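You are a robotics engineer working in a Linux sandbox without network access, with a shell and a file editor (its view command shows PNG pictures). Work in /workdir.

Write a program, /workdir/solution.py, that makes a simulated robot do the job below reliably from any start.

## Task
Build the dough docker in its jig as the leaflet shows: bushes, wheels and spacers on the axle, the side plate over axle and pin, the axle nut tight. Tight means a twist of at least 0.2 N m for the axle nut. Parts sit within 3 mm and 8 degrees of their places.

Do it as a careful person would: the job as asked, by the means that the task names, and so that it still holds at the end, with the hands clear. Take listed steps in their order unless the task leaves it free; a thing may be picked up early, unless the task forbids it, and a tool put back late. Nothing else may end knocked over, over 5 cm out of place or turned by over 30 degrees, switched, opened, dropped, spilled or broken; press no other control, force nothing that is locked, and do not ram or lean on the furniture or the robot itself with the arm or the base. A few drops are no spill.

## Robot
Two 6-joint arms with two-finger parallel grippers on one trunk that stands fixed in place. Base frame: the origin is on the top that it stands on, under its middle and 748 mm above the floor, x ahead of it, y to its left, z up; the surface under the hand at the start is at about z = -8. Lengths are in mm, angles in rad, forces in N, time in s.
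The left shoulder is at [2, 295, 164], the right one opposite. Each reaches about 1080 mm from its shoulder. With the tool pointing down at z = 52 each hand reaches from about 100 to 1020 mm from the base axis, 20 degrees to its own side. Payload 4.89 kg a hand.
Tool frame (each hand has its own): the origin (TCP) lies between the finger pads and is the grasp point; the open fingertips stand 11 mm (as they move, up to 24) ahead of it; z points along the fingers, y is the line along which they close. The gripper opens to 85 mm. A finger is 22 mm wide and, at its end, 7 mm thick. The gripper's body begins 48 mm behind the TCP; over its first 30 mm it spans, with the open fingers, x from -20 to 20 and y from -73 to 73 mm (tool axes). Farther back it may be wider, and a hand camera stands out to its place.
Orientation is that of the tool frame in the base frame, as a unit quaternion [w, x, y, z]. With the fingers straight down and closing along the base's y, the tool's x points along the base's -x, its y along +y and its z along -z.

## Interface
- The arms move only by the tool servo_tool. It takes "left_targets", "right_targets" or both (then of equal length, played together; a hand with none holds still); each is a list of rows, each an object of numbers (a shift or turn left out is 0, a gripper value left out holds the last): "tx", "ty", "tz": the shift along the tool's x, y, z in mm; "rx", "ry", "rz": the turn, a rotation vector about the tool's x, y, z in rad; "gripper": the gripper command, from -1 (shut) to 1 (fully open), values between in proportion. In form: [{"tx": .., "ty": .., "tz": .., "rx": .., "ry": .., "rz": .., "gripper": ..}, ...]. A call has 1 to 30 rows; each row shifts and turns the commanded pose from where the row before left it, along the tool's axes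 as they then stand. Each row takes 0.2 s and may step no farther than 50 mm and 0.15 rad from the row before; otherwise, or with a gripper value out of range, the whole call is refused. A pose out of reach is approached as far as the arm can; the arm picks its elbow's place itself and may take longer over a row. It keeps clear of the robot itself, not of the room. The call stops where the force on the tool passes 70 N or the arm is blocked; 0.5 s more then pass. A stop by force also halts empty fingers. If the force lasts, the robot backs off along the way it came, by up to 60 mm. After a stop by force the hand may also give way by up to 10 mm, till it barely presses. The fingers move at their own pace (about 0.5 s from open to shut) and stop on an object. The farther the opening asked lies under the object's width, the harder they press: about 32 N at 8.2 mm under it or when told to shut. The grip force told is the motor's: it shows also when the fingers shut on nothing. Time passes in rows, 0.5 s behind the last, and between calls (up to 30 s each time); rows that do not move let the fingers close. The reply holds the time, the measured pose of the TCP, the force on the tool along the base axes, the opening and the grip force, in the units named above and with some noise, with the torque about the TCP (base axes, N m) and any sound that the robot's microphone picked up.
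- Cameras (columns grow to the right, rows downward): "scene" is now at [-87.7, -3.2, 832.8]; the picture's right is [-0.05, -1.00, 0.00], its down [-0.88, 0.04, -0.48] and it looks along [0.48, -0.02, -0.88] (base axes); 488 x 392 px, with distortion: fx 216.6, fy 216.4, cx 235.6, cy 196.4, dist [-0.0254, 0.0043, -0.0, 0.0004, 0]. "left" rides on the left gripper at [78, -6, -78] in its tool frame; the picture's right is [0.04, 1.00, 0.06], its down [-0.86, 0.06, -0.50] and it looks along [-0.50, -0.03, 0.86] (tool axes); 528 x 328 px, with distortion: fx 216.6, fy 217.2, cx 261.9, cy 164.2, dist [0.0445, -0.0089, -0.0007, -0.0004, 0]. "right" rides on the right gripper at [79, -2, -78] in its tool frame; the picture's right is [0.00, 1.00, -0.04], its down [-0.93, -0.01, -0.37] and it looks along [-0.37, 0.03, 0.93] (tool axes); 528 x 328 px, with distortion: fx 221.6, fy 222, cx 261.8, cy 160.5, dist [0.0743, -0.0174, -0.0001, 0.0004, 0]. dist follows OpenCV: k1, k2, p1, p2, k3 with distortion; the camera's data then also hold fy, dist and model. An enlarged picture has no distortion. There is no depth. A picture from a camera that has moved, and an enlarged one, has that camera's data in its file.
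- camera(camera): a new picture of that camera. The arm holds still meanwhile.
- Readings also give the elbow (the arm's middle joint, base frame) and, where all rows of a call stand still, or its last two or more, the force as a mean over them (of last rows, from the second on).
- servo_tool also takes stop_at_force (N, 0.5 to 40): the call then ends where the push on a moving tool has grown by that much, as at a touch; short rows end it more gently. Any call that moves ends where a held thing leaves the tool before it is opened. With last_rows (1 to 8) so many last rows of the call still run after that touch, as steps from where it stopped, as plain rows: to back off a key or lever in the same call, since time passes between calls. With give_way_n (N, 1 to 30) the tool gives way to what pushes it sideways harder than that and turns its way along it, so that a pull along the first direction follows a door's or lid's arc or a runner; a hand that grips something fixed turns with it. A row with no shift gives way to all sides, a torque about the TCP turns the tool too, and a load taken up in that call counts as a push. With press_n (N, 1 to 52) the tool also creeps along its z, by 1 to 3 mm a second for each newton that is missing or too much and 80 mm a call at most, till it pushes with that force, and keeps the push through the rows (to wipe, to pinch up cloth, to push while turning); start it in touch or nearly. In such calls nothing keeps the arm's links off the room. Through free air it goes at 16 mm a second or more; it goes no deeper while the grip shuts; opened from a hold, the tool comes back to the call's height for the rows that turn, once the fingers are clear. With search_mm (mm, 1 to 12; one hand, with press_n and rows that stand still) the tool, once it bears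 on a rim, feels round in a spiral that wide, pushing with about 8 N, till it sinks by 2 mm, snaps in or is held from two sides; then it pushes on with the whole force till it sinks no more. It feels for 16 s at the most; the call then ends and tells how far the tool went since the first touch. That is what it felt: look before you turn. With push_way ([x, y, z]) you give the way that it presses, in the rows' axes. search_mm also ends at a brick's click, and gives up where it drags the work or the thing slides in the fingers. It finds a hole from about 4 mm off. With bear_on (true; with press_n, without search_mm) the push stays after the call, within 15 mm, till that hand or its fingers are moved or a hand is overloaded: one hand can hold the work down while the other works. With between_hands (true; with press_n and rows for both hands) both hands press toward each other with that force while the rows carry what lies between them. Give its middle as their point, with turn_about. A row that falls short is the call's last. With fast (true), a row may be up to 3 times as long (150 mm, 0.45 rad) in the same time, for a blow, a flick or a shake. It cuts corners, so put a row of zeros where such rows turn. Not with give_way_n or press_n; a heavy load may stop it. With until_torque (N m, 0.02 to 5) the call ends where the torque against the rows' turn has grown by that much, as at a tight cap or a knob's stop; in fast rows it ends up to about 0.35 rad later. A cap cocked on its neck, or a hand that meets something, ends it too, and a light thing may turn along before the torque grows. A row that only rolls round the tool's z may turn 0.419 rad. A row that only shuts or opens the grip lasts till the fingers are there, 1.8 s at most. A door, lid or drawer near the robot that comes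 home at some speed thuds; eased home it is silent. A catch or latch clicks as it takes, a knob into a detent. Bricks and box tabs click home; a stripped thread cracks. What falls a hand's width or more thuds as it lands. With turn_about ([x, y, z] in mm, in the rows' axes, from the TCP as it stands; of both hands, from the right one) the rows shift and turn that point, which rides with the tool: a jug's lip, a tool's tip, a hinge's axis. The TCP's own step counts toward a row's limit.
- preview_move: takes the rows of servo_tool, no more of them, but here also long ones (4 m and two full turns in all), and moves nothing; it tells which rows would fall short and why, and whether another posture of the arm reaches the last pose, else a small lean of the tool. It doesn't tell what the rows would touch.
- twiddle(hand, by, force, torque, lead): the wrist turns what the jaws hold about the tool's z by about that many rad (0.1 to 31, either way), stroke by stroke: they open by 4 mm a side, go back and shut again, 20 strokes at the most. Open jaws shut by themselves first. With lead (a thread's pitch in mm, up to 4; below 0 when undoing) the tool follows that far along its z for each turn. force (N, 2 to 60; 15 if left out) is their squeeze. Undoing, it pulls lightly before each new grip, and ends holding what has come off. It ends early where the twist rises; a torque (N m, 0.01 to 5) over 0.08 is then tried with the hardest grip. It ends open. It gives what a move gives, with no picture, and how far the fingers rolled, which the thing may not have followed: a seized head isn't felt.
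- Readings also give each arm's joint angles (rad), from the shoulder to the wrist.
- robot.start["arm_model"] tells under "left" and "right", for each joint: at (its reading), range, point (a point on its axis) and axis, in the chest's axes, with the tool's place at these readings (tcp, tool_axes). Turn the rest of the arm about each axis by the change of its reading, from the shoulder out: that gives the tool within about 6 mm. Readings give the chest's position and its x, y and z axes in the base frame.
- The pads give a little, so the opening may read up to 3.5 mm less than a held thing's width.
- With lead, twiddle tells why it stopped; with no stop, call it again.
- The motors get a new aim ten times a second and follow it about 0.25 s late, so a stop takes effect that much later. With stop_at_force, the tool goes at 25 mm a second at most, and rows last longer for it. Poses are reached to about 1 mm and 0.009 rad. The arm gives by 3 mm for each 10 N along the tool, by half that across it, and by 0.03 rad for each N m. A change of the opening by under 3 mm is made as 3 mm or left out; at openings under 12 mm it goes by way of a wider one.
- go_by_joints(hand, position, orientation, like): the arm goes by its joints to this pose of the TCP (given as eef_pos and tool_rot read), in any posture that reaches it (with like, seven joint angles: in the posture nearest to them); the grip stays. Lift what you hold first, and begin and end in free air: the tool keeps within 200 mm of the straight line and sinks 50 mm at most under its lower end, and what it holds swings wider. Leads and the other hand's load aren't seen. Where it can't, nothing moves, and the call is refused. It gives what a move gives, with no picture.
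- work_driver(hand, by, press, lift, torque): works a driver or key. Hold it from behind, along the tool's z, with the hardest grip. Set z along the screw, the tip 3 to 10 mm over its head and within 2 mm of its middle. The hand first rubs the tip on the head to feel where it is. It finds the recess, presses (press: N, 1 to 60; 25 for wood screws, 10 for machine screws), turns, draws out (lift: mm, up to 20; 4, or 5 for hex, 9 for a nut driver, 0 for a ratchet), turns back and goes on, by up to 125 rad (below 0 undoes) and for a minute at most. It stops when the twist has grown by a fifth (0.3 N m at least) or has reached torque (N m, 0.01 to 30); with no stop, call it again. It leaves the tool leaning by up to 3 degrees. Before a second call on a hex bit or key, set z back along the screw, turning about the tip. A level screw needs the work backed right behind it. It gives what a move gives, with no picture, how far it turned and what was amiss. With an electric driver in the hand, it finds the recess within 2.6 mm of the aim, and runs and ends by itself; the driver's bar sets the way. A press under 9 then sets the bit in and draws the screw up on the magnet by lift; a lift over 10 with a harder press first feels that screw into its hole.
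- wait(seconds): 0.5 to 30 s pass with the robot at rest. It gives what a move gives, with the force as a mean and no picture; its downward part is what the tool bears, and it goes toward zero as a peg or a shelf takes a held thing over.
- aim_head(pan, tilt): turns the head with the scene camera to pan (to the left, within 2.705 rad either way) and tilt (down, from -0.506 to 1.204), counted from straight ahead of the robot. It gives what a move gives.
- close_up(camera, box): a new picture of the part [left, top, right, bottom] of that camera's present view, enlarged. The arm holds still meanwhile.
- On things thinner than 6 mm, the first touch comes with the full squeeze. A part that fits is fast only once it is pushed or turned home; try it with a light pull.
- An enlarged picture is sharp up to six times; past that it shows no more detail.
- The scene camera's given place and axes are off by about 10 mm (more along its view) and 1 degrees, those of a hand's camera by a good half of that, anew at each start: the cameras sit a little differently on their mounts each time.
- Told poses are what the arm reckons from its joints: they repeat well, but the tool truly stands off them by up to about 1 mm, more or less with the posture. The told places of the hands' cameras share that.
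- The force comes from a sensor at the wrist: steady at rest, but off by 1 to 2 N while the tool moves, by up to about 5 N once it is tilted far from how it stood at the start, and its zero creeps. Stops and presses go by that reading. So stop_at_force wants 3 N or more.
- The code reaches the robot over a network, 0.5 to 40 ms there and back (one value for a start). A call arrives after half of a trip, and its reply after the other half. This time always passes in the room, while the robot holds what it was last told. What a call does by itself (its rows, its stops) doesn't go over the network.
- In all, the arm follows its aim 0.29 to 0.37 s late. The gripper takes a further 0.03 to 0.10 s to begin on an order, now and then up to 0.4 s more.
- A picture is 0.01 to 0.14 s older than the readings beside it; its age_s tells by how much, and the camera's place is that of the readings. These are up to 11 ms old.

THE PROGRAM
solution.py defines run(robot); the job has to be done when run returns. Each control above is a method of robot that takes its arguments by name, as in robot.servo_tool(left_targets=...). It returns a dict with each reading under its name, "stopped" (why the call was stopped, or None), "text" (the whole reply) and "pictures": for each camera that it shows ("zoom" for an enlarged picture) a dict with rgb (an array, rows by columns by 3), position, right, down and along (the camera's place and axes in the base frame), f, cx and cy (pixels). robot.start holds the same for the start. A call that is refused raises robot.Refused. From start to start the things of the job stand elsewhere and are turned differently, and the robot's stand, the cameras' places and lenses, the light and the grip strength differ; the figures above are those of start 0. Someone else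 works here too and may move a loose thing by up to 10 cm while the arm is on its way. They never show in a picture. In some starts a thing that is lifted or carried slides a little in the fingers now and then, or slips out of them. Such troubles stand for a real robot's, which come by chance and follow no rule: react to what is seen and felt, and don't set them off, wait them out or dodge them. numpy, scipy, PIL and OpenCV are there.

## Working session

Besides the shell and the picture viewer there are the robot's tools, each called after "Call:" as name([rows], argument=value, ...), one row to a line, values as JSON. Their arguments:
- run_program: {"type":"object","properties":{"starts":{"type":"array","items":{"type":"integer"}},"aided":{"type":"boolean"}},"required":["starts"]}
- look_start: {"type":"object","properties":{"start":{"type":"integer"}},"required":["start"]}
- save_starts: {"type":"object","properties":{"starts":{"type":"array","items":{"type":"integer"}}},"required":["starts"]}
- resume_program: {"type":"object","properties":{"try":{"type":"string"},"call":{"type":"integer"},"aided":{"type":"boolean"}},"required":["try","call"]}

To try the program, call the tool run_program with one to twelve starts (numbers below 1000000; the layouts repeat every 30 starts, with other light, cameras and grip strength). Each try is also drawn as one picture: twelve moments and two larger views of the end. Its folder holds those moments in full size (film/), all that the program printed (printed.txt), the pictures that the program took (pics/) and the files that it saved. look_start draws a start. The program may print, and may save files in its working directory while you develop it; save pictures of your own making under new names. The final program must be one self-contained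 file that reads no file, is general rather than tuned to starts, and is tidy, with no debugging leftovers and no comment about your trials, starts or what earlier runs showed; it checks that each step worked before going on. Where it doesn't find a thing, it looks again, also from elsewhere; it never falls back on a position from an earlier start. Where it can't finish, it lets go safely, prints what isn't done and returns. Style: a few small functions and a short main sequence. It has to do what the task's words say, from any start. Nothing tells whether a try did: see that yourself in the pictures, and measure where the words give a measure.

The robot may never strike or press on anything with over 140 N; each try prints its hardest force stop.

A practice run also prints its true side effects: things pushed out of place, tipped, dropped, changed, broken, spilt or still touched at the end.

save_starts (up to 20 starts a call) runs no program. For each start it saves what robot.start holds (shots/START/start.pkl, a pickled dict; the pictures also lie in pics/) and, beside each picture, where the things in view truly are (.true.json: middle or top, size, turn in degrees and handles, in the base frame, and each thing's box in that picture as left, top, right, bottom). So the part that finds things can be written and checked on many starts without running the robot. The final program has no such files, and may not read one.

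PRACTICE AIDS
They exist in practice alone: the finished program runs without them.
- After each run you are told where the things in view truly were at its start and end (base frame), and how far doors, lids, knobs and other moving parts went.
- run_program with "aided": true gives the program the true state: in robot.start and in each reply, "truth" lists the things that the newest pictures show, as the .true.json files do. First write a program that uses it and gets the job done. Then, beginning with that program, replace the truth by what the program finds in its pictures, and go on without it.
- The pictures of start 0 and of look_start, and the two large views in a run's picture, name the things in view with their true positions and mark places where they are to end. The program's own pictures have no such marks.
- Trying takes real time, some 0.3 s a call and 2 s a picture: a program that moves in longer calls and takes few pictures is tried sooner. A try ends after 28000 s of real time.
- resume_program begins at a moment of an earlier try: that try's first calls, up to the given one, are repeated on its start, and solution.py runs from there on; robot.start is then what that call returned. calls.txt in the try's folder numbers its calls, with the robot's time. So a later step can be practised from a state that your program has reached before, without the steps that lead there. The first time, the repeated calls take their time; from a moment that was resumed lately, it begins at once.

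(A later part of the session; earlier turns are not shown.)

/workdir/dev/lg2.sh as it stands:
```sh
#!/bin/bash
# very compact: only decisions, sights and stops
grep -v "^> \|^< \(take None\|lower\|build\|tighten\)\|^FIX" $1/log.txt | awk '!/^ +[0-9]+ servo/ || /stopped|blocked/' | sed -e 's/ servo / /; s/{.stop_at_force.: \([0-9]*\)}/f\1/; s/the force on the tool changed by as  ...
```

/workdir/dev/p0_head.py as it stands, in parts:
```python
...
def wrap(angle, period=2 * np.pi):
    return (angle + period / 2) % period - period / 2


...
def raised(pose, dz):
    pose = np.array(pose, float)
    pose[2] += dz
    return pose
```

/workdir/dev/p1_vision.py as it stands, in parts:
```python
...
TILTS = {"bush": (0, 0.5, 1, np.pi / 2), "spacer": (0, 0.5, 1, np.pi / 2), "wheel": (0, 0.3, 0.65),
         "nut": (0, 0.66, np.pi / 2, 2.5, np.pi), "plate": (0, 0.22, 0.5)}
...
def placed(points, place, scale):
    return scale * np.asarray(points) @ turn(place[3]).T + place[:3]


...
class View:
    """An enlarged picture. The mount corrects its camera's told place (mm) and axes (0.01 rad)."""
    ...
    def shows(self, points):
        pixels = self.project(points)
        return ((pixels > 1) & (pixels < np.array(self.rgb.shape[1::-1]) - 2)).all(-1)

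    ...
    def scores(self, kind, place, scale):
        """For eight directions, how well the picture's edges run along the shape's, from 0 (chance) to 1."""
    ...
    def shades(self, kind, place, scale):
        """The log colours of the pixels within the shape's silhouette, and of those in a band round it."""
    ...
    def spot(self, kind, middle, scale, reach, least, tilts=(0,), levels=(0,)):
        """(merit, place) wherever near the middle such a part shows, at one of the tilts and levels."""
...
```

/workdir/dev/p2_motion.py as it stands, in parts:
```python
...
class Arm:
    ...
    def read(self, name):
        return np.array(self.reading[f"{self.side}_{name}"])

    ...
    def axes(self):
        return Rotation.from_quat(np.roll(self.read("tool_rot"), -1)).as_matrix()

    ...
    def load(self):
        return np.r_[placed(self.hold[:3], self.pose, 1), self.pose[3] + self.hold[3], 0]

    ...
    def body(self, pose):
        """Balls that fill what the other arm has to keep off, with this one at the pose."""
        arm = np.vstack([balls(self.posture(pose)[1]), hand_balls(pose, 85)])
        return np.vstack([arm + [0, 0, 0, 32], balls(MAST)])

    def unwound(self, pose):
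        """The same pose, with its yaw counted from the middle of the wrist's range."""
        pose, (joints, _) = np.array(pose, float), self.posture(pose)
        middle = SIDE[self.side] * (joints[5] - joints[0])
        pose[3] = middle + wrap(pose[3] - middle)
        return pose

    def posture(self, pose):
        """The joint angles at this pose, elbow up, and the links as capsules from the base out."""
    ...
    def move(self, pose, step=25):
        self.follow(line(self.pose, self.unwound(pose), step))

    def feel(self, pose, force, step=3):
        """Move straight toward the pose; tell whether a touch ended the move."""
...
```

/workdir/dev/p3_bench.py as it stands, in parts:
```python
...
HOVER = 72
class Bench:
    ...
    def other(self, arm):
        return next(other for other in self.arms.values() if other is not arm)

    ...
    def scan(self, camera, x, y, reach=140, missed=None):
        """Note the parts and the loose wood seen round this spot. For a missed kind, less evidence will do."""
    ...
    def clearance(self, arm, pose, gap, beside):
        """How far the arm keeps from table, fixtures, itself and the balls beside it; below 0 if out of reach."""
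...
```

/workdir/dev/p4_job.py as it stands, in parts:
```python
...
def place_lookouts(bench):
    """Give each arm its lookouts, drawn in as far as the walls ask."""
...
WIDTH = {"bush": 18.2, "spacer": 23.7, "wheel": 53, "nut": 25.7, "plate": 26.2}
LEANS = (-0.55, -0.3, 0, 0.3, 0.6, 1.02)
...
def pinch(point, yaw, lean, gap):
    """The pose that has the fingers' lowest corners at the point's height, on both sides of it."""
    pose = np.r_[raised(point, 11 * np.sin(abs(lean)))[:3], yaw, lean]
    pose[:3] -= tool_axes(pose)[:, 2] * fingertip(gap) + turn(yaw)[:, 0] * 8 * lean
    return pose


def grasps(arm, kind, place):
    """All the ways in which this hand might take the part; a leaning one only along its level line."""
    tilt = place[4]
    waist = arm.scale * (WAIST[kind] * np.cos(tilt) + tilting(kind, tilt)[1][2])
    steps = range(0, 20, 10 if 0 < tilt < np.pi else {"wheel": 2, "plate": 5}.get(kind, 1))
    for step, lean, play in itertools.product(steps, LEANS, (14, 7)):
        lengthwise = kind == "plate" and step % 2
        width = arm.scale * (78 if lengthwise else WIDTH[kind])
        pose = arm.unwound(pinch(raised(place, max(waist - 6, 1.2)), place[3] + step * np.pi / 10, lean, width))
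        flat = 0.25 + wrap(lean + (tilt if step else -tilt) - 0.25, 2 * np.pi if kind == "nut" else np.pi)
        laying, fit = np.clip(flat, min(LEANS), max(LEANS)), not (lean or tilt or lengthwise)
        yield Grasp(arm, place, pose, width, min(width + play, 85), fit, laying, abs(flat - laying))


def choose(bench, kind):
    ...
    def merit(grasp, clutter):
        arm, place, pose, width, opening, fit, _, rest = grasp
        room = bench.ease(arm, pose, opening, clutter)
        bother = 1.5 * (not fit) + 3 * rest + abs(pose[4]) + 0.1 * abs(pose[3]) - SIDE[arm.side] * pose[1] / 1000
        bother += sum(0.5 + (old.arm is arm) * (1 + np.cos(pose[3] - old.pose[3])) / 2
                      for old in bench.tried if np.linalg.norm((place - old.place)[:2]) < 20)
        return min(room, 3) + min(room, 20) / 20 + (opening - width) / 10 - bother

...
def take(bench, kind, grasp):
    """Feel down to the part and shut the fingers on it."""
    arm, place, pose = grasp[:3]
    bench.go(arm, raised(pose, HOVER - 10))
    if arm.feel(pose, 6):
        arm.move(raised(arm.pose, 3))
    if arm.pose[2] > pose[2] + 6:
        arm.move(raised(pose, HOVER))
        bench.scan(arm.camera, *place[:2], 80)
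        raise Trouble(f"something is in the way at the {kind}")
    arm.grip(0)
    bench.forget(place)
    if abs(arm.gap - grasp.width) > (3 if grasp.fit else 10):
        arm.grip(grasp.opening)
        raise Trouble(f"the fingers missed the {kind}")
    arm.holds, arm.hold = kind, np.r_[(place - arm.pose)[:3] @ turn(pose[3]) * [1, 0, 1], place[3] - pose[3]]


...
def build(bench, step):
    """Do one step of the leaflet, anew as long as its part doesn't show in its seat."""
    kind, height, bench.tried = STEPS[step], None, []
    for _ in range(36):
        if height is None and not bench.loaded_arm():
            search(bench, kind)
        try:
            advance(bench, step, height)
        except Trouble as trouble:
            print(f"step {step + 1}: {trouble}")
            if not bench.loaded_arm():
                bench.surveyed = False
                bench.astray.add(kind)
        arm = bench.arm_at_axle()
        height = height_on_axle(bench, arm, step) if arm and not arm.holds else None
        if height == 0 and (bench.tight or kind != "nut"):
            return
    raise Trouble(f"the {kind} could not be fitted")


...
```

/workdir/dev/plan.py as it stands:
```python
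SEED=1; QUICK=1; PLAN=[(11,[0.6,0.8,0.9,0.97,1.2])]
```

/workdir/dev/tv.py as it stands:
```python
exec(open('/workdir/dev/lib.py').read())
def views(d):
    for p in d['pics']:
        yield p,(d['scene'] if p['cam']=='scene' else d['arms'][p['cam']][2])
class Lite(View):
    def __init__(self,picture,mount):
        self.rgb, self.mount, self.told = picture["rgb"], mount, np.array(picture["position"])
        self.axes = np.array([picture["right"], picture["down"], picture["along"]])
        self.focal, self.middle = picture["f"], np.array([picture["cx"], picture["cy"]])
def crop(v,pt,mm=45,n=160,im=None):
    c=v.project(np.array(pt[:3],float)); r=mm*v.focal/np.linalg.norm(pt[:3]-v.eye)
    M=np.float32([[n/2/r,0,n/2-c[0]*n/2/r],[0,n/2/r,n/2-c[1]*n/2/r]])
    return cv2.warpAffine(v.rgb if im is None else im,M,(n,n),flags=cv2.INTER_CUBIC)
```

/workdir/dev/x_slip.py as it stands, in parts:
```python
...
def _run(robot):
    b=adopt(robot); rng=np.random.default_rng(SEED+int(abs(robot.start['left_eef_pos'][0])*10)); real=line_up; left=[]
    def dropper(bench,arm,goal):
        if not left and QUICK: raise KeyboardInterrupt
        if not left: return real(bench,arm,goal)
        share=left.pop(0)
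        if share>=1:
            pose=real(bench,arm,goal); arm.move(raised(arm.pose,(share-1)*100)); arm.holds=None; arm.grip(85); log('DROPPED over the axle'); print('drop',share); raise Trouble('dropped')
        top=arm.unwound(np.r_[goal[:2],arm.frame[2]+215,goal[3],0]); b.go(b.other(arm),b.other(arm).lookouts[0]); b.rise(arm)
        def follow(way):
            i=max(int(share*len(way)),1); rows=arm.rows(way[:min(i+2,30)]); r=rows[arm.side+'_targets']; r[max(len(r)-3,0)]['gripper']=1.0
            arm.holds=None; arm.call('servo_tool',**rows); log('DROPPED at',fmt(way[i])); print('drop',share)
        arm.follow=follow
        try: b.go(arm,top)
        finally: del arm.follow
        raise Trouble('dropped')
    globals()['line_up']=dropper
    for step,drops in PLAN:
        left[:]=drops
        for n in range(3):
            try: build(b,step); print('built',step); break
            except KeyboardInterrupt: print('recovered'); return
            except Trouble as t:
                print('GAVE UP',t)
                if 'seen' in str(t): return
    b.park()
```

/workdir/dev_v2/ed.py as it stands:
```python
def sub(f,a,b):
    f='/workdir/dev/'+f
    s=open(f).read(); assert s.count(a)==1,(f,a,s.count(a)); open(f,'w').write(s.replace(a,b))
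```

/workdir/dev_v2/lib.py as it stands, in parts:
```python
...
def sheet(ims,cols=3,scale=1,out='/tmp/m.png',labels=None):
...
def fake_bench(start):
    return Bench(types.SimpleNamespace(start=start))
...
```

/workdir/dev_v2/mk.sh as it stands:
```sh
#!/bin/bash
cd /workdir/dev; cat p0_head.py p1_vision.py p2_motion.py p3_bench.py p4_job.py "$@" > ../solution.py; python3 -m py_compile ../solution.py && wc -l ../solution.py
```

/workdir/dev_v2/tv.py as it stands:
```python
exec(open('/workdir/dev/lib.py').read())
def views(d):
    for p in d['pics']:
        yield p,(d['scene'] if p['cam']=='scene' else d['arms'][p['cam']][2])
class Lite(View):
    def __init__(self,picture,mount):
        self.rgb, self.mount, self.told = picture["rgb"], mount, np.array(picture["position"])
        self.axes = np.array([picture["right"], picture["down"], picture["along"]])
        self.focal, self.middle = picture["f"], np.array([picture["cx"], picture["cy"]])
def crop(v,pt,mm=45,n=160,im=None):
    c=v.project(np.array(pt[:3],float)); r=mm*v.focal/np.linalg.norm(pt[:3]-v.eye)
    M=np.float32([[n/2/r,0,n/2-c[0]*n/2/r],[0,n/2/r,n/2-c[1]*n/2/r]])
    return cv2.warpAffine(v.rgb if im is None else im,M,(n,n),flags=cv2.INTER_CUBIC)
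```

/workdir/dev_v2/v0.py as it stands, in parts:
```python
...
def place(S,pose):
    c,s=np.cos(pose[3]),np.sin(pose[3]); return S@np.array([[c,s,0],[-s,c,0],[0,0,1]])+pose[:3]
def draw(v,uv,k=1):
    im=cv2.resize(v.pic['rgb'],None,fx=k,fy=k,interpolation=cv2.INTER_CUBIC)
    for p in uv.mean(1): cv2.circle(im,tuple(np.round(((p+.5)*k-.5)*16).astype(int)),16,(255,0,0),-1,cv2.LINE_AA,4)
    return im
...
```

```bash
cd /workdir; dev/lg2.sh runs/017_start1 150 | grep -v "1[45][0-9]\.[0-9] 0.07 0.00\] -> None" | sed 's/SIGHT \([0-9]*\) plate/S\1/' | head -62
```

```text
SURVEY plate 2 ((plate,[281.2 -389.6 -1.2 0.62 0.00]),(nut,[232.5 -292.1 -1.2 0.00 0.00])) wood 433
  S26 [281.2 -389.6 -2.6 0.62 0.00] -> [1.0 -1.8 0.0 0.62 0.00] ev 0.97 [([281, -391, 0], 0)]
< locate [282.2 -391.5 -2.6 0.62 0.00]
< approach (left,[282.2 -391.5 -2.6 0.62 0.00],[282.2 -391.5 22.5 0.62 0.00],25.3,39.3,True,0,0.0)
DROPPED at [295.1 -210.2 212.4 0.31 -0.00]
  S36 [305.3 -65.4 143.7 0.06 0.00] -> None 
  S37 [305.3 -65.4 154.8 0.06 0.00] -> None 
  S40 [305.3 -65.4 143.7 0.06 0.00] -> None 
  S41 [305.3 -65.4 154.8 0.06 0.00] -> None 
  S44 [305.3 -65.4 143.7 0.06 0.00] -> None 
  S45 [305.3 -65.4 154.8 0.06 0.00] -> None 
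< height_on_axle None
SURVEY plate 2 ((plate,[312.4 -311.4 -1.2 0.57 0.00]),(nut,[232.5 -292.0 -1.2 0.00 0.00])) wood 437
  S66 [312.4 -311.4 -1.2 0.57 0.00] -> [-0.1 -1.7 0.0 0.58 0.00] ev 0.95 [([312, -313, 0], 180)]
  S69 [312.4 -311.4 -1.2 0.57 0.00] -> [0.1 -2.2 0.0 0.58 0.00] ev 0.90 [([312, -313, 0], 180)]
< locate [312.3 -313.1 -1.2 0.58 0.00]
< approach (right,[312.3 -313.1 -1.2 0.58 0.00],[312.3 -313.1 24.0 0.58 0.00],25.2,39.2,True,0,0.0)
   73 r t590 1  [312.4, -313.1, 26.3] gap 0.0 25.8  1: the held thing left the tool; the commanded pose is now the measured one 
!  take Trouble('the fingers missed the plate')
SURVEY plate 2 ((plate,[318.2 -319.6 -1.2 0.57 0.00]),(nut,[232.6 -292.0 -1.2 0.00 0.00])) wood 447
  S96 [318.2 -319.6 -1.2 0.57 0.00] -> [0.2 -1.3 0.0 0.57 0.00] ev 0.85 [([318, -321, 0], 180)]
  S99 [318.2 -319.6 -1.2 0.57 0.00] -> [0.5 -1.8 0.0 0.57 0.00] ev 0.88 [([318, -321, 0], 180)]
< locate [318.4 -320.9 -1.2 0.57 0.00]
< approach (right,[318.4 -320.9 -1.2 0.57 0.00],[318.4 -320.9 24.0 -2.57 0.00],25.2,39.2,True,0,0.0)
DROPPED at [307.5 -112.9 213.8 -0.42 0.00]
< height_on_axle None
SURVEY plate 2 ((plate,[314.7 -159.0 -1.2 1.23 0.00]),(nut,[232.6 -292.0 -1.2 0.00 0.00])) wood 438
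  S140 [314.7 -159.0 -1.2 1.23 0.00] -> [0.3 -0.7 0.0 1.23 0.00] ev 0.90 [([315, -159, 0], 180)]
  S143 [314.7 -159.0 -1.2 1.23 0.00] -> [0.6 -0.8 0.0 1.23 0.00] ev 0.94 [([315, -159, 0], 180)]
< locate [314.9 -159.6 -1.2 1.23 0.00]
< approach (right,[314.9 -159.6 -1.2 1.23 0.00],[314.9 -159.6 24.0 1.23 0.00],25.2,39.2,True,0,0.0)
DROPPED at [305.1 -65.8 213.8 0.07 0.00]
< height_on_axle None
SURVEY plate 2 ((plate,[258.5 -181.3 -1.2 1.66 0.00]),(nut,[232.6 -292.1 -1.2 0.00 0.00])) wood 451
  S183 [258.5 -181.3 -1.2 1.66 0.00] -> [0.3 -0.9 0.0 1.66 0.00] ev 0.90 [([259, -181, 0], 0)]
  S186 [258.5 -181.3 -1.2 1.66 0.00] -> [-0.6 -0.9 0.0 1.66 0.00] ev 0.95 [([259, -181, 0], 0)]
< locate [258.8 -182.1 -1.2 1.66 0.00]
< approach (right,[258.8 -182.1 -1.2 1.66 0.00],[258.8 -182.1 24.0 1.66 0.00],25.2,39.2,True,0,0.0)
!  take Trouble('the fingers missed the plate')
SURVEY plate 2 ((plate,[244.1 -182.8 -1.2 1.64 0.00]),(nut,[232.5 -292.0 -1.2 0.00 0.00])) wood 436
  S213 [244.1 -182.8 -2.6 1.64 0.00] -> [0.7 0.0 0.0 1.64 0.00] ev 0.88 [([244, -183, 0], 0)]
  S216 [244.1 -182.8 -2.6 1.64 0.00] -> [0.8 -0.0 0.0 1.64 0.00] ev 0.90 [([244, -183, 0], 0)]
< locate [244.7 -182.7 -2.6 1.64 0.00]
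< approach (left,[244.7 -182.7 -2.6 1.64 0.00],[244.7 -182.7 22.5 1.64 0.00],25.3,39.3,True,0,0.0)
DROPPED at [305.3 -65.4 212.4 0.06 0.00]
  S226 [305.3 -65.4 143.7 0.06 0.00] -> None 
  S227 [305.3 -65.4 154.8 0.06 0.00] -> None 
  S230 [305.3 -65.4 143.7 0.06 0.00] -> None 
  S231 [305.3 -65.4 154.8 0.06 0.00] -> None 
  S234 [305.3 -65.4 143.7 0.06 0.00] -> None 
  S235 [305.3 -65.4 154.8 0.06 0.00] -> None 
< height_on_axle None
SURVEY plate 2 ((plate,[299.1 -132.6 -1.2 5.78 0.22]),(nut,[232.6 -292.0 -1.2 0.00 0.00])) wood 438
  S257 [299.1 -132.6 -1.2 5.78 0.22] -> [-0.2 -0.3 0.0 2.64 0.00] ev 0.76 [([299, -132, 10], 18)]
  S260 [299.1 -132.6 -1.2 5.78 0.22] -> [0.1 0.2 0.0 5.79 0.22] ev 0.62 [([299, -132, 10], 18)]
< locate [299.4 -133.1 -1.2 5.77 0.22]
< approach (right,[299.4 -133.1 -1.2 5.77 0.22],[307.0 -137.3 29.3 -0.51 0.60],25.2,32.2,False,0.4,0.0)
   263 r t957 21 f6 [307.6, -137.1, 34.3] gap 32.0 0.1  21: touch 
!  take Trouble('something is in the way at the plate')
SURVEY plate 2 ((plate,[299.2 -132.7 -1.2 5.78 0.22]),(nut,[232.5 -292.1 -1.2 0.00 0.00])) wood 449
  S287 [299.2 -132.7 -2.6 5.78 0.22] -> [0.2 0.3 0.0 5.78 0.22] ev 0.80 [([299, -132, 10], 18)]
  S290 [299.2 -132.7 -2.6 5.78 0.22] -> [0.3 0.5 0.0 5.79 0.22] ev 0.63 [([299, -132, 10], 18)]
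```

View /workdir/runs/017_start1/film.png

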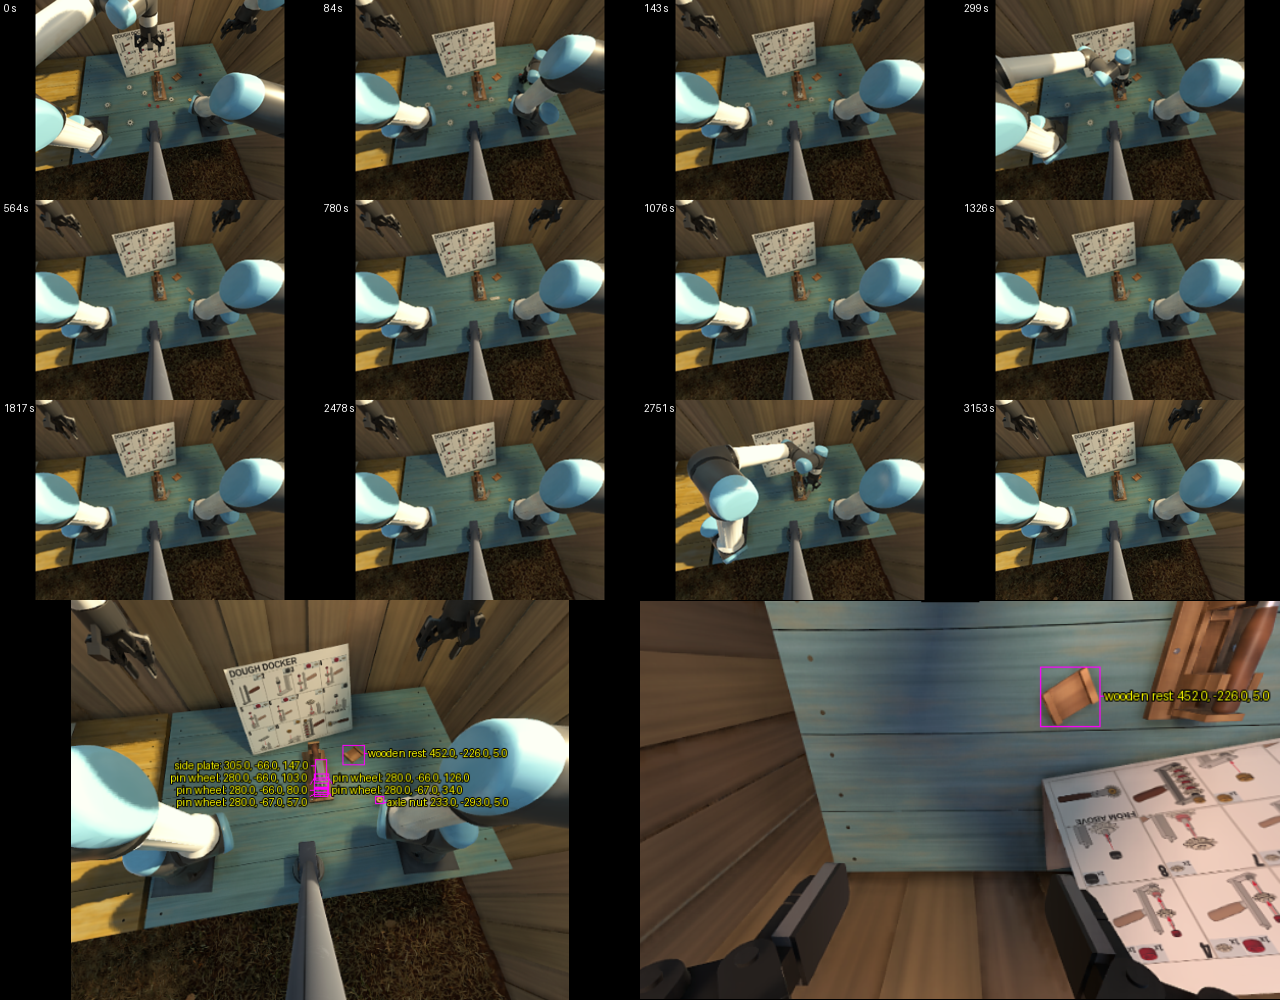

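```bash
cd /workdir; grep -E "^ +(7[1-3]|10[1-3]|18[89]|190) servo" runs/017_start1/log.txt | cut -c1-200; dev/lg2.sh runs/017_start1 150 | grep -A1 "< approach" | grep -v "^--" | sed -n 15,34p | sed 's/< approach //'; dev/lg2.sh runs/017_start1 150 | grep -A1 "< approach" | grep -v "^--" | tail -6; cat dev/sv.py
```

```text
   71 servo r t583 2  [312.6, -313.5, 85.8] F [-0.1, -0.5, -0.3] gap 39.2 0.0  
   72 servo r t588 21 {'stop_at_force': 6} [312.0, -313.0, 25.1] F [-0.2, -0.2, 0.2] gap 39.2 0.0  
   73 servo r t590 1  [312.4, -313.1, 26.3] F [0.2, -0.2, 1.0] gap 0.0 25.8 stopped in row 1 (right hand): the held thing left the tool; the commanded pose is now the measured one 
   101 servo r t651 2  [318.2, -320.5, 86.5] F [0.3, -0.4, -0.3] gap 38.8 0.0  
   102 servo r t656 21 {'stop_at_force': 6} [318.5, -320.7, 23.3] F [0.1, -0.2, 0.3] gap 38.8 0.0  
   103 servo r t657 1  [318.6, -320.7, 23.3] F [-0.3, -0.1, 0.7] gap 25.2 32.7  
   188 servo r t805 2  [259.5, -182.1, 85.8] F [-0.6, 0.0, 0.0] gap 39.6 0.1  
   189 servo r t810 21 {'stop_at_force': 6} [259.2, -182.1, 25.6] F [-0.1, 0.1, 0.6] gap 39.6 0.0  
   190 servo r t811 1  [258.9, -181.9, 26.4] F [-1.0, 0.0, 3.4] gap 0.0 23.0  
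(left,[299.4 -132.5 -2.6 5.78 0.22],[307.1 -136.7 27.9 -0.51 0.60],25.3,32.3,False,0.4,0.0)
   293 l t1026 21 f6 [308, -137.4, 34.2] gap 32.4 0.0  21: touch 
(right,[299.3 -133.0 -1.2 5.77 0.22],[306.9 -137.2 29.3 -0.51 0.60],25.2,32.2,False,0.4,0.0)
   324 r t1095 21 f6 [308, -138.1, 33.3] gap 32.0 0.2  21: touch 
(left,[299.6 -132.4 -2.6 5.77 0.22],[307.3 -136.6 27.9 -0.52 0.60],25.3,32.3,False,0.4,0.0)
   354 l t1163 21 f6 [306.4, -136.9, 34.8] gap 32.4 0.1  21: touch 
(right,[298.6 -132.8 -1.2 5.78 0.22],[302.7 -135.1 29.5 2.64 -0.30],25.2,39.2,False,-0.1,0.0)
   384 r t1236 21 f6 [303.3, -135.2, 36.7] gap 38.8 0.0  21: touch 
(left,[298.4 -131.9 -2.6 5.77 0.22],[302.5 -134.2 28.1 -3.65 -0.30],25.3,39.3,False,-0.1,0.0)
   415 l t1311 21 f6 [302.8, -134.7, 36.7] gap 39.6 0.2  20: touch 
(right,[299.3 -133.1 -1.2 5.77 0.22],[307.0 -137.3 29.3 -0.51 0.60],25.2,32.2,False,0.4,0.0)
   446 r t1383 21 f6 [307.7, -138, 33.2] gap 31.6 0.0  21: touch 
(left,[299.5 -132.3 -2.6 5.76 0.22],[307.2 -136.6 27.9 -0.52 0.60],25.3,32.3,False,0.4,0.0)
   476 l t1451 21 f6 [308.3, -137.6, 33.7] gap 32.4 0.0  21: touch 
(right,[298.9 -132.8 -1.2 5.79 0.22],[303.0 -135.1 29.5 2.65 -0.30],25.2,39.2,False,-0.1,0.0)
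   506 r t1522 21 f6 [304.2, -135.4, 36.7] gap 38.8 0.0  21: touch 
(left,[298.5 -132.1 -2.6 5.77 0.22],[302.6 -134.3 28.1 -3.65 -0.30],25.3,39.3,False,-0.1,0.0)
   537 l t1596 21 f6 [303.7, -135.5, 36.6] gap 39.6 0.1  21: touch 
(right,[299.4 -133.1 -1.2 5.78 0.22],[307.0 -137.3 29.3 -0.51 0.60],25.2,32.2,False,0.4,0.0)
   568 r t1669 21 f6 [307.7, -138.1, 33.4] gap 32.0 0.0  21: touch 
< approach (left,[298.6 -132.3 -2.6 5.77 0.22],[302.7 -134.6 28.1 -3.66 -0.30],25.3,39.3,False,-0.1,0.0)
   1151 l t3034 21 f6 [303.4, -135.3, 36] gap 39.2 0.1  21: touch 
< approach (right,[299.2 -133.2 -1.2 5.77 0.22],[306.8 -137.5 29.3 -0.51 0.60],25.2,32.2,False,0.4,0.0)
< free_spot ([320.0 -240.0 -1.2 5.77 0.00],[325.1 -242.9 25.2 -0.51 0.38])
< approach (right,[319.2 -239.9 -1.2 2.64 0.00],[319.2 -239.9 24.0 -0.50 0.00],25.2,39.2,True,0,0.0)
  SIGHT 1205 plate [305.3 -66.0 184.0 3.21 0.00] -> [-0.1 -0.1 0.0 0.07 0.00] ev 0.78 [([305, -66, 185], 0)]
# sv.py RUN [filter-expr] : sheet of sightings
exec(open('/workdir/dev/lib.py').read())
run=sorted(glob.glob('/workdir/runs/'+sys.argv[1]))[-1]
d=pickle.load(open(run+'/dbg.pkl','rb')); ims=[];lab=[]
for s in d['sights']:
    if len(sys.argv)>2 and not eval(sys.argv[2],dict(s)): continue
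    v=View(d['pics'][s['n']],s['mount']); im=v.rgb.copy()
    pl=s['guess'] if s['found'] is None else s['found']
    if len(sys.argv)<6: draw(im,v,s['kind'],pl,s['scale'],(255,0,0) if s['found'] is None else (0,255,0))
    ims.append(im); lab.append('%d %s %s %.2f'%(s['call'],s['side'],s['kind'],v.evidence(s['kind'],pl,s['scale'])))
sheet(ims,int(sys.argv[3]) if len(sys.argv)>3 else 5,float(sys.argv[4]) if len(sys.argv)>4 else 0.6,labels=lab)
```

```bash
cd /workdir/dev; cat > /tmp/e.py <<'EOF'
import sys; sys.path.insert(0,'/workdir/dev')
from ed import sub
sub('p4_job.py','''    for step, lean, play in itertools.product(steps, LEANS, (14, 7)):
        lengthwise = kind == "plate" and step % 2
        width = arm.scale * (78 if lengthwise else WIDTH[kind])
        pose = arm.unwound(pinch(raised(place, max(waist - 6, 1.2)), place[3] + step * np.pi / 10, lean, width))
        flat = 0.25 + wrap(lean + (tilt if step else -tilt) - 0.25, 2 * np.pi if kind == "nut" else np.pi)
        laying, fit = np.clip(flat, min(LEANS), max(LEANS)), not (lean or tilt or lengthwise)''',
'''    for step, lean, play, shift in itertools.product(steps, LEANS, (14, 7), (0, -20, 20) if kind == "plate" else (0,)):
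        lengthwise = kind == "plate" and step % 2
        width = arm.scale * (78 if lengthwise else WIDTH[kind])
        point = placed([0 if lengthwise else shift, 0, max(waist - shift * tilt - 6, 1.2)], place, 1)
        pose = arm.unwound(pinch(point, place[3] + step * np.pi / 10, lean, width))
        flat = 0.25 + wrap(lean + (tilt if step else -tilt) - 0.25, 2 * np.pi if kind == "nut" else np.pi)
        laying, fit = np.clip(flat, min(LEANS), max(LEANS)), not (lean or tilt or shift or lengthwise)''')
sub('p4_job.py','''        bother += sum(0.5 + (old.arm is arm)''','''        bother += sum(bench.random.uniform(0, 2) + (old.arm is arm)''')
sub('p4_job.py','''    if arm.feel(pose, 6):
        arm.move(raised(arm.pose, 3))
    if arm.pose[2] > pose[2] + 6:
        arm.move(raised(pose, HOVER))
        bench.scan(arm.camera, *place[:2], 80)
        raise''','''    if arm.feel(raised(pose, 5), 6) or arm.feel(raised(pose, -4 if kind == "plate" else 0), 4, 1):
        arm.move(raised(arm.pose, 2))
    if arm.pose[2] > pose[2] + 16:
        raise''')
sub('x_slip.py','''        for n in range(3):''','''        for n in range(1):''')
EOF
python3 /tmp/e.py; echo "SEED=1; QUICK=1; PLAN=[(11,[0.9,0.97,0.85,0.93,0.99])]" > plan.py; sed -i 's/for _ in range(36):/for _ in range(ATTEMPTS):/; s/^STAGGER, PALM, PITCH, TORQUE = \(.*\)$/STAGGER, PALM, PITCH, TORQUE = \1\nATTEMPTS = 36/' p4_job.py; echo "ATTEMPTS=18" >> plan.py; ./mk.sh p9_debug.py x_slip.py plan.py; grep -A12 "DROPPED over" ../runs/017_start1/log.txt | cut -c1-160
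```

```text
1238 ../solution.py
DROPPED over the axle
> height_on_axle (right,11)
   1210 servo r t3150 2  [260.1, -67.7, 203.3] F [-0.1, 0.0, 0.0] gap 85.2 0.1  
  SIGHT 1211 plate [305.1 -65.8 144.5 0.07 0.00] -> [1.0 -0.4 0.0 0.06 0.00] ev 0.76 [([305.0, -66.0, 147.0], 0)]
< height_on_axle 0 cpu 0.2
< build None cpu 58.5
   1213 servo r t3153 12  [499.4, -400.8, 398.7] F [-1.0, 0.2, -0.8] gap 85.2 0.0  
FIX [352.0 -68.0 -1.2 0.03 0.00] {'back wall': ('[352.0 -68.0 -1.2 0.03 0.00]', 1), 'end wall': ('[352.0 -68.0 -5.0 -1.54 0.00]', 1), 'leaflet': ('[637.0 0.0 -1
```

Call:
resume_program(try="012_start3", call=317, aided=true)

```text
start 3: the program ran to its end; ended at 912 s after 260 calls; force stops 0; side effects: docker plate is still touched; docker plate was dropped, not set down; picture: runs/018_start3/film.png
truly, at the start (base frame, mm): end bush middle [514.0, -293.0, 0.0], turned 47.0 degrees; pin wheel middle [347.0, 101.0, 2.0], turned -38.0 degrees; spacer ring middle [281.0, -128.0, 0.0], turned 85.0 degrees; pin wheel middle [393.0, 36.0, 2.0], turned -112.0 degrees; spacer ring middle [313.0, -230.0, 0.0], turned 95.0 degrees; pin wheel middle [224.0, 118.0, 2.0], turned 7.0 degrees; spacer ring middle [495.0, -168.0, 0.0], turned 103.0 degrees; pin wheel middle [460.0, 142.0, 2.0], turned -126.0 degrees; spacer ring middle [313.0, -170.0, 0.0], turned 171.0 degrees; pin wheel middle [263.0, 258.0, 2.0], turned -126.0 degrees; side plate middle [370.0, -407.0, -2.0], turned 162.0 degrees; axle nut middle [205.0, -136.0, 3.0], turned 159.0 degrees; wooden rest middle [420.0, -206.0, 3.0], turned -76.0 degrees; docker frame middle [355.0, -61.0, 86.0], turned -89.0 degrees; leaflet middle [643.0, -6.0, 125.0], turned -85.0 degrees
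truly, at the end (base frame, mm): pin wheel middle [270.0, -63.0, 80.0], turned -5.0 degrees; pin wheel middle [269.0, -63.0, 103.0], turned 12.0 degrees; pin wheel middle [269.0, -62.0, 56.0], turned 14.0 degrees; spacer ring middle [270.0, -62.0, 44.0], turned 123.0 degrees; pin wheel middle [269.0, -63.0, 33.0], turned -112.0 degrees; pin wheel middle [269.0, -63.0, 127.0], turned 112.0 degrees; side plate middle [341.0, -165.0, -2.0], turned -15.0 degrees; axle nut middle [205.0, -136.0, 3.0], turned 159.0 degrees; wooden rest middle [420.0, -206.0, 3.0], turned -76.0 degrees; docker frame middle [355.0, -62.0, 86.0], turned -89.0 degrees; leaflet middle [643.0, -6.0, 125.0], turned -85.0 degrees
drop 0.9
step 12: dropped
step 12: the plate slipped out of the fingers
drop 0.85
step 12: dropped
drop 0.93
step 12: dropped
drop 0.99
step 12: dropped
recovered
real 603 s, 260 calls, 124 pics
```

```bash
cd /workdir; dev/lg2.sh runs/018_start3 150 | grep -v "\] -> None $" | sed 's/SIGHT \([0-9]*\) plate/S\1/; s/,(nut.*//' | grep -v "^< locate\|height_on"; grep -B3 "^< take" runs/018_start3/log.txt | grep servo | cut -c1-120 | head -12
```

```text
SURVEY plate 2 ((plate,[368.7 -405.1 -5.1 2.82 0.00])
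  S26 [368.7 -405.1 -5.1 2.82 0.00] -> [1.0 -1.7 0.0 2.82 0.00] ev 0.91 [([370, -407, -2], 0)]
< approach (right,[369.7 -406.8 -5.1 2.82 0.00],[369.7 -406.8 20.1 -0.32 0.00],25.8,39.8,True,0,0.0)
   30 r t475 10 f4 [370, -406.8, 18.2] gap 39.7 0.1  10: touch 
   35 r t480 14  [317.1, -164.4, 207.1] gap 0.0 18.5  11: the held thing left the tool; the commanded pose is now the measured one ['heard: thud']
DROPPED at [295.2 -62.5 209.9 0.02 0.00]
SURVEY plate 2 ((plate,[338.1 -156.5 -5.1 0.34 0.00])
  S56 [338.1 -156.5 -5.1 0.34 0.00] -> [0.3 -0.7 0.0 0.35 0.00] ev 0.73 [([339, -157, -2], 180)]
  S59 [338.1 -156.5 -5.1 0.34 0.00] -> [0.3 -1.0 0.0 0.35 0.00] ev 0.81 [([339, -157, -2], 180)]
< approach (right,[338.4 -157.2 -5.1 0.35 0.00],[338.4 -157.2 20.1 0.35 0.00],25.8,39.8,True,0,0.0)
   63 r t544 8 f4 [337.9, -156.9, 18.2] gap 39.9 0.1  8: touch 
   66 r t548 3  [337.4, -157.4, 90.3] gap 0.0 18.5  3: the held thing left the tool; the commanded pose is now the measured one 
SURVEY plate 2 ((plate,[343.9 -157.3 -5.1 0.27 0.00])
  S87 [343.9 -157.3 -4.2 0.27 0.00] -> [0.3 -1.2 0.0 0.27 0.00] ev 0.84 
  S90 [343.9 -157.3 -4.2 0.27 0.00] -> [-0.2 -2.2 0.0 0.27 0.00] ev 0.84 
< approach (left,[344.2 -158.5 -4.2 0.27 0.00],[344.2 -158.5 20.9 0.27 0.00],25.6,32.6,True,0,0.0)
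   98 l t618 9  [336.6, -144, 210.3] gap 0.0 18.3  6: the held thing left the tool; the commanded pose is now the measured one ['heard: thud']
DROPPED at [294.8 -62.7 210.8 0.02 0.00]
SURVEY plate 2 ((plate,[342.0 -160.8 -5.1 0.65 0.00])
  S132 [342.0 -160.8 -4.2 0.65 0.00] -> [0.3 -0.9 0.0 0.65 0.00] ev 0.94 [([342, -162, -2], 180)]
  S135 [342.0 -160.8 -4.2 0.65 0.00] -> [0.6 -1.2 0.0 0.65 0.00] ev 0.91 [([342, -162, -2], 180)]
< approach (left,[342.3 -161.7 -4.2 0.65 0.00],[322.7 -176.7 23.1 -2.49 0.30],25.6,39.6,False,0.3,0.0)
   139 l t696 10 f4 [323.1, -177, 19.9] gap 39.9 0.0  10: touch 
< free_spot ([290.0 -240.0 -4.2 1.64 0.00],[290.3 -244.7 21.9 -1.50 0.30])
   146 l t711 14 f4 [290.7, -246.1, 22.2] gap 25.6 22.7  14: touch 
  S155 [290.0 -240.0 -5.1 1.64 0.00] -> [-0.4 18.1 0.0 1.65 0.00] ev 0.88 [([289, -222, -2], 180)]
  S158 [290.0 -240.0 -5.1 1.64 0.00] -> [-0.8 18.0 0.0 1.65 0.00] ev 0.89 [([289, -222, -2], 180)]
  S162 [289.6 -221.9 -5.1 1.65 0.00] -> [-0.1 0.4 0.0 1.65 0.00] ev 0.87 [([289, -222, -2], 180)]
  S165 [289.6 -221.9 -5.1 1.65 0.00] -> [-0.9 -0.0 0.0 1.65 0.00] ev 0.83 [([289, -222, -2], 180)]
< approach (right,[289.5 -221.5 -5.1 1.65 0.00],[289.5 -221.5 20.1 -1.49 0.00],25.8,39.8,True,0,0.0)
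   169 r t753 11 f4 [289.4, -220.8, 17.9] gap 39.9 0.1  11: touch 
DROPPED at [295.2 -62.5 209.9 0.02 0.00]
SURVEY plate 2 ((plate,[265.0 -188.9 -5.1 1.43 0.00])
  S207 [265.0 -188.9 -5.1 1.43 0.00] -> [0.7 -0.8 0.0 1.43 0.00] ev 0.91 
  S210 [265.0 -188.9 -5.1 1.43 0.00] -> [0.5 -0.8 0.0 1.43 0.00] ev 0.91 
< approach (right,[265.7 -189.7 -5.1 1.43 0.00],[265.7 -189.7 20.1 1.43 0.00],25.8,39.8,True,0,0.0)
   214 r t832 9 f4 [266.1, -189.9, 18] gap 39.9 0.1  9: touch 
DROPPED at [295.2 -62.5 209.9 0.02 0.00]
SURVEY plate 2 ((plate,[340.3 -164.2 -5.1 2.88 0.00])
  S252 [340.3 -164.2 -5.1 2.88 0.00] -> [0.5 -0.5 0.0 2.88 0.00] ev 0.77 [([341, -165, -2], 0)]
  S255 [340.3 -164.2 -5.1 2.88 0.00] -> [0.3 -0.7 0.0 2.88 0.00] ev 0.86 [([341, -165, -2], 0)]
< approach (right,[340.7 -164.7 -5.1 2.88 0.00],[340.7 -164.7 20.1 -0.26 0.00],25.8,39.8,True,0,0.0)
   30 servo r t475 10 {'stop_at_force': 4} [370.0, -406.8, 18.2] F [0.1, 0.5, 0.5] gap 39.7 0.1 stopped in row 10 (right
   31 servo r t476 1  [369.9, -406.8, 19.8] F [0.4, 0.4, 0.1] gap 39.7 0.1  
   32 servo r t476 1  [370.0, -406.8, 19.9] F [0.1, 0.3, -0.1] gap 25.6 22.6  
   63 servo r t544 8 {'stop_at_force': 4} [337.9, -156.9, 18.2] F [-0.1, 0.3, 0.5] gap 39.9 0.1 stopped in row 8 (right 
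   64 servo r t545 1  [337.9, -156.7, 19.9] F [-0.8, 0.4, 0.1] gap 39.9 0.0  
   65 servo r t546 1  [337.9, -156.7, 19.9] F [-0.3, 0.3, 0.4] gap 25.6 22.5  
   93 servo l t612 19 {'stop_at_force': 6} [344.6, -159.4, 25.4] F [0.2, 0.2, 0.3] gap 33.2 0.1  
   94 servo l t615 9 {'stop_at_force': 4} [344.4, -159.7, 18.9] F [-0.4, 0.6, 2.3] gap 33.2 0.2  
   95 servo l t616 1  [344.3, -159.9, 19.4] F [1.3, -1.6, 4.5] gap 25.6 22.5  
   139 servo l t696 10 {'stop_at_force': 4} [323.1, -177.0, 19.9] F [0.0, -0.4, 0.8] gap 39.9 0.0 stopped in row 10 (lef
   140 servo l t697 1  [323.0, -176.9, 22.1] F [0.2, -0.2, 0.4] gap 39.9 0.1  
   141 servo l t698 1  [323.0, -176.9, 22.2] F [-0.2, -0.4, 0.8] gap 25.6 22.8  
```

```bash
cd /workdir/dev; echo "SEED=1; QUICK=0; ATTEMPTS=24; PLAN=[(12,[0.85,0.93,0.99,1.0])]" > plan.py; ./mk.sh p9_debug.py x_slip.py plan.py
```

```text
1237 ../solution.py
```

Call:
resume_program(try="012_start4", call=410, aided=true)

```text
start 4: the program ran to its end; ended at 1073 s after 232 calls; force stops 0; side effects: none; picture: runs/019_start4/film.png
truly, at the start (base frame, mm): pin wheel middle [173.0, 48.0, 5.0], turned 61.0 degrees; pin wheel middle [474.0, 31.0, 5.0], turned 172.0 degrees; spacer ring middle [512.0, -335.0, 3.0], turned 38.0 degrees; pin wheel middle [250.0, 220.0, 5.0], turned -139.0 degrees; spacer ring middle [437.0, -230.0, 3.0], turned -74.0 degrees; pin wheel middle [499.0, 152.0, 5.0], turned 171.0 degrees; spacer ring middle [289.0, -165.0, 3.0], turned 114.0 degrees; pin wheel middle [396.0, 176.0, 5.0], turned 135.0 degrees; side plate middle [189.0, 84.0, 0.0], turned 165.0 degrees; axle nut middle [204.0, -120.0, 5.0], turned -37.0 degrees; leaflet middle [664.0, 10.0, 139.0], turned -101.0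 degrees; docker frame middle [371.0, -47.0, 87.0], turned -102.0 degrees; wooden rest middle [373.0, -189.0, 5.0], turned 59.0 degrees
truly, at the end (base frame, mm): end bush middle [287.0, -31.0, 140.0], turned -3.0 degrees; pin wheel middle [287.0, -31.0, 128.0], turned -57.0 degrees; spacer ring middle [288.0, -31.0, 116.0], turned -3.0 degrees; pin wheel middle [287.0, -30.0, 104.0], turned -110.0 degrees; pin wheel middle [288.0, -31.0, 35.0], turned -166.0 degrees; pin wheel middle [287.0, -31.0, 81.0], turned 159.0 degrees; pin wheel middle [287.0, -30.0, 58.0], turned 140.0 degrees; side plate middle [312.0, -35.0, 149.0], turned 168.0 degrees; axle nut middle [37.0, -53.0, 10.0], turned -83.0 degrees
drop 0.85
step 13: dropped
GAVE UP the right hand finds no clear way
real 724 s, 232 calls, 184 pics
```

```bash
cd /workdir; dev/lg2.sh runs/019_start4 170 | grep -v "\] -> None $" | sed 's/SIGHT \([0-9]*\) nut/S\1/' | grep -v "^< locate\|height_on"; grep servo runs/019_start4/log.txt | tail -8 | cut -c1-100
```

```text
SURVEY nut 1 ((nut,[203.5 -120.0 -1.2 0.00 0.00])) wood 532
  S25 [203.5 -120.0 -1.2 0.00 0.00] -> [0.4 0.2 0.0 0.00 0.00] ev 1.14 [([204, -120, 5], 0)]
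< approach (right,[204.0 -119.8 -1.2 0.00 0.00],[204.0 -119.8 26.5 0.00 0.00],25,39,True,0,0.0)
DROPPED at [276.9 -38.1 233.6 -0.20 0.06]
SURVEY nut 0 () wood 816
SURVEY nut 0 () wood 1138
SURVEY nut 0 () wood 914
SURVEY nut 0 () wood 808
SURVEY nut 0 () wood 1221
SURVEY nut 0 () wood 901
!  build Trouble('the right hand finds no clear way')
   137 servo r t841 12  [499.8, -399.4, 400.8] F [0.2, 0.4, -0.4] gap 85.2 0.0  
   139 servo l t844 12  [500.5, 399.9, 400.6] F [0.4, -0.3, -0.3] gap 37.2 0.1  
   162 servo l t896 7  [440.2, 159.3, 418.7] F [0.3, 0.1, 0.1] gap 37.2 0.0  
   164 servo r t898 7  [439.6, -160.0, 418.6] F [0.2, 0.3, -0.2] gap 85.2 0.0  
   194 servo r t969 12  [379.8, -329.8, 299.9] F [0.3, 1.6, -0.2] gap 85.2 0.0  
   196 servo l t972 12  [380.3, 329.6, 299.9] F [-0.3, -1.8, 0.1] gap 37.2 0.0  
   230 servo r t1070 12  [501.1, -400.3, 399.5] F [0.5, 0.4, -0.5] gap 85.2 0.1  
   232 servo l t1073 12  [499.2, 400.2, 400.4] F [-0.7, -1.0, 0.0] gap 37.2 0.1  
```

View /workdir/runs/019_start4/film.png

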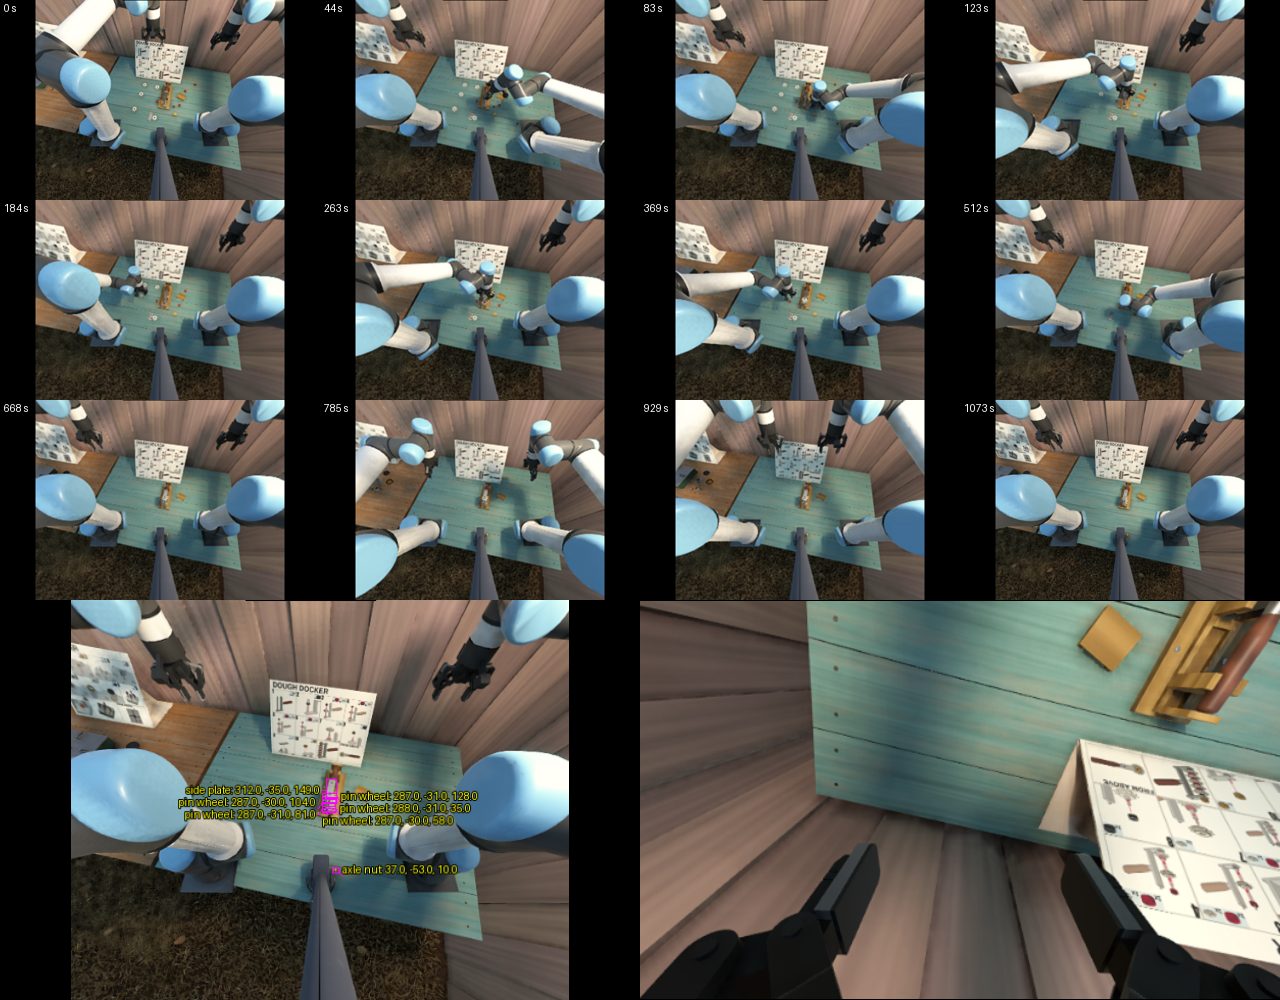

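```bash
cd /workdir/dev; cat > miss.py <<'EOF'
# miss.py RUN kind x y z firstcall : crops of the pictures that show this point, with the best evidence
exec(open('/workdir/dev/tv.py').read())
d=pickle.load(open('/workdir/runs/'+sys.argv[1]+'/dbg.pkl','rb')); kind=sys.argv[2]; P=np.array(list(map(float,sys.argv[3:6]))); ims=[];lab=[]
sc=d['fix']['jig'][1]; z=d['fix']['jig'][0][2]
for p,m in views(d):
    if p['call']<int(sys.argv[6]) or len(ims)>=int(sys.argv[7]): continue
    v=Lite(p,m)
    if not v.shows(P) or ((P-v.eye)@v.axes[2])<0: continue
    v=View(p,m); f=v.spot(kind,np.r_[P[:2],z],sc,12,-1,TILTS[kind]); e,pl=max(f,key=lambda e:e[0]); im=v.rgb.copy(); draw(im,v,kind,pl,sc)
    i,a=v.shades(kind,pl,sc); r,g,b=np.median(i,0)
    ims.append(np.vstack([crop(v,P,n=150),crop(v,P,n=150,im=im)])); lab.append('%d %s %.2f t%.1f\n%.2f %.2f %.2f'%(p['call'],p['cam'],e,pl[4],r+b-2*g,r-b,v.scores(kind,pl,sc).mean()))
sheet(ims,8,labels=lab)
EOF
python3 miss.py 019_start4 nut 37 -53 10 40 16; cat > /tmp/t.py <<'EOF'
exec(open('/workdir/dev/tv.py').read())
for n in (0,1,2,3,4,5,6,7,8,9,10,11):
    TAB={0:(315,-75,-.1),8:(315,-75,-.1),1:(352,-62,.06),2:(365,-87,-.22),3:(365,-63,.03),4:(353,-25,-.19),5:(278,-63,-.03),6:(327,63,-.25),7:(327,-12,.1),9:(390,-38,-.16),10:(340,75,.16),11:(340,25,.09)}
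    b=fake_bench(pickle.load(open('/workdir/shots/0/start.pkl','rb'))); t=TAB[n]; b.table=np.array([t[0],t[1],-5,t[2],0])
    b.fixtures.update({"back wall": (b.table, 1), "end wall": (b.table - [0, 0, 0, np.pi / 2, 0], 1)}); place_lookouts(b)
    print(n,[[round(b.clearance(a,p,85,b.other(a).body(q))) for p,q in zip(a.lookouts,b.other(a).lookouts)] for a in b.arms.values()])
print(b.arms['right'].posture(b.arms['right'].lookouts[3])[0])
EOF
python3 /tmp/t.py
```

```text
0 [[93, 93, 88, 92], [93, 93, 88, 35]]
1 [[93, 93, 88, 92], [93, 93, 88, 21]]
2 [[93, 93, 88, 92], [93, 93, 88, 48]]
3 [[93, 93, 88, 92], [93, 93, 88, 21]]
4 [[93, 93, 88, 92], [78, 93, 80, -13]]
5 [[93, 93, 88, 92], [93, 93, 88, 21]]
6 [[93, 93, 88, 92], [7, 4, -21, -68]]
7 [[93, 93, 88, 92], [53, 93, 88, -20]]
8 [[93, 93, 88, 92], [93, 93, 88, 35]]
9 [[93, 93, 88, 92], [82, 93, 88, -8]]
10 [[93, 93, 88, 92], [-30, 93, 83, -28]]
11 [[93, 93, 88, 92], [17, 93, 88, -32]]
[-0.52 -0.26  1.86  1.2   1.58 -0.01]
```

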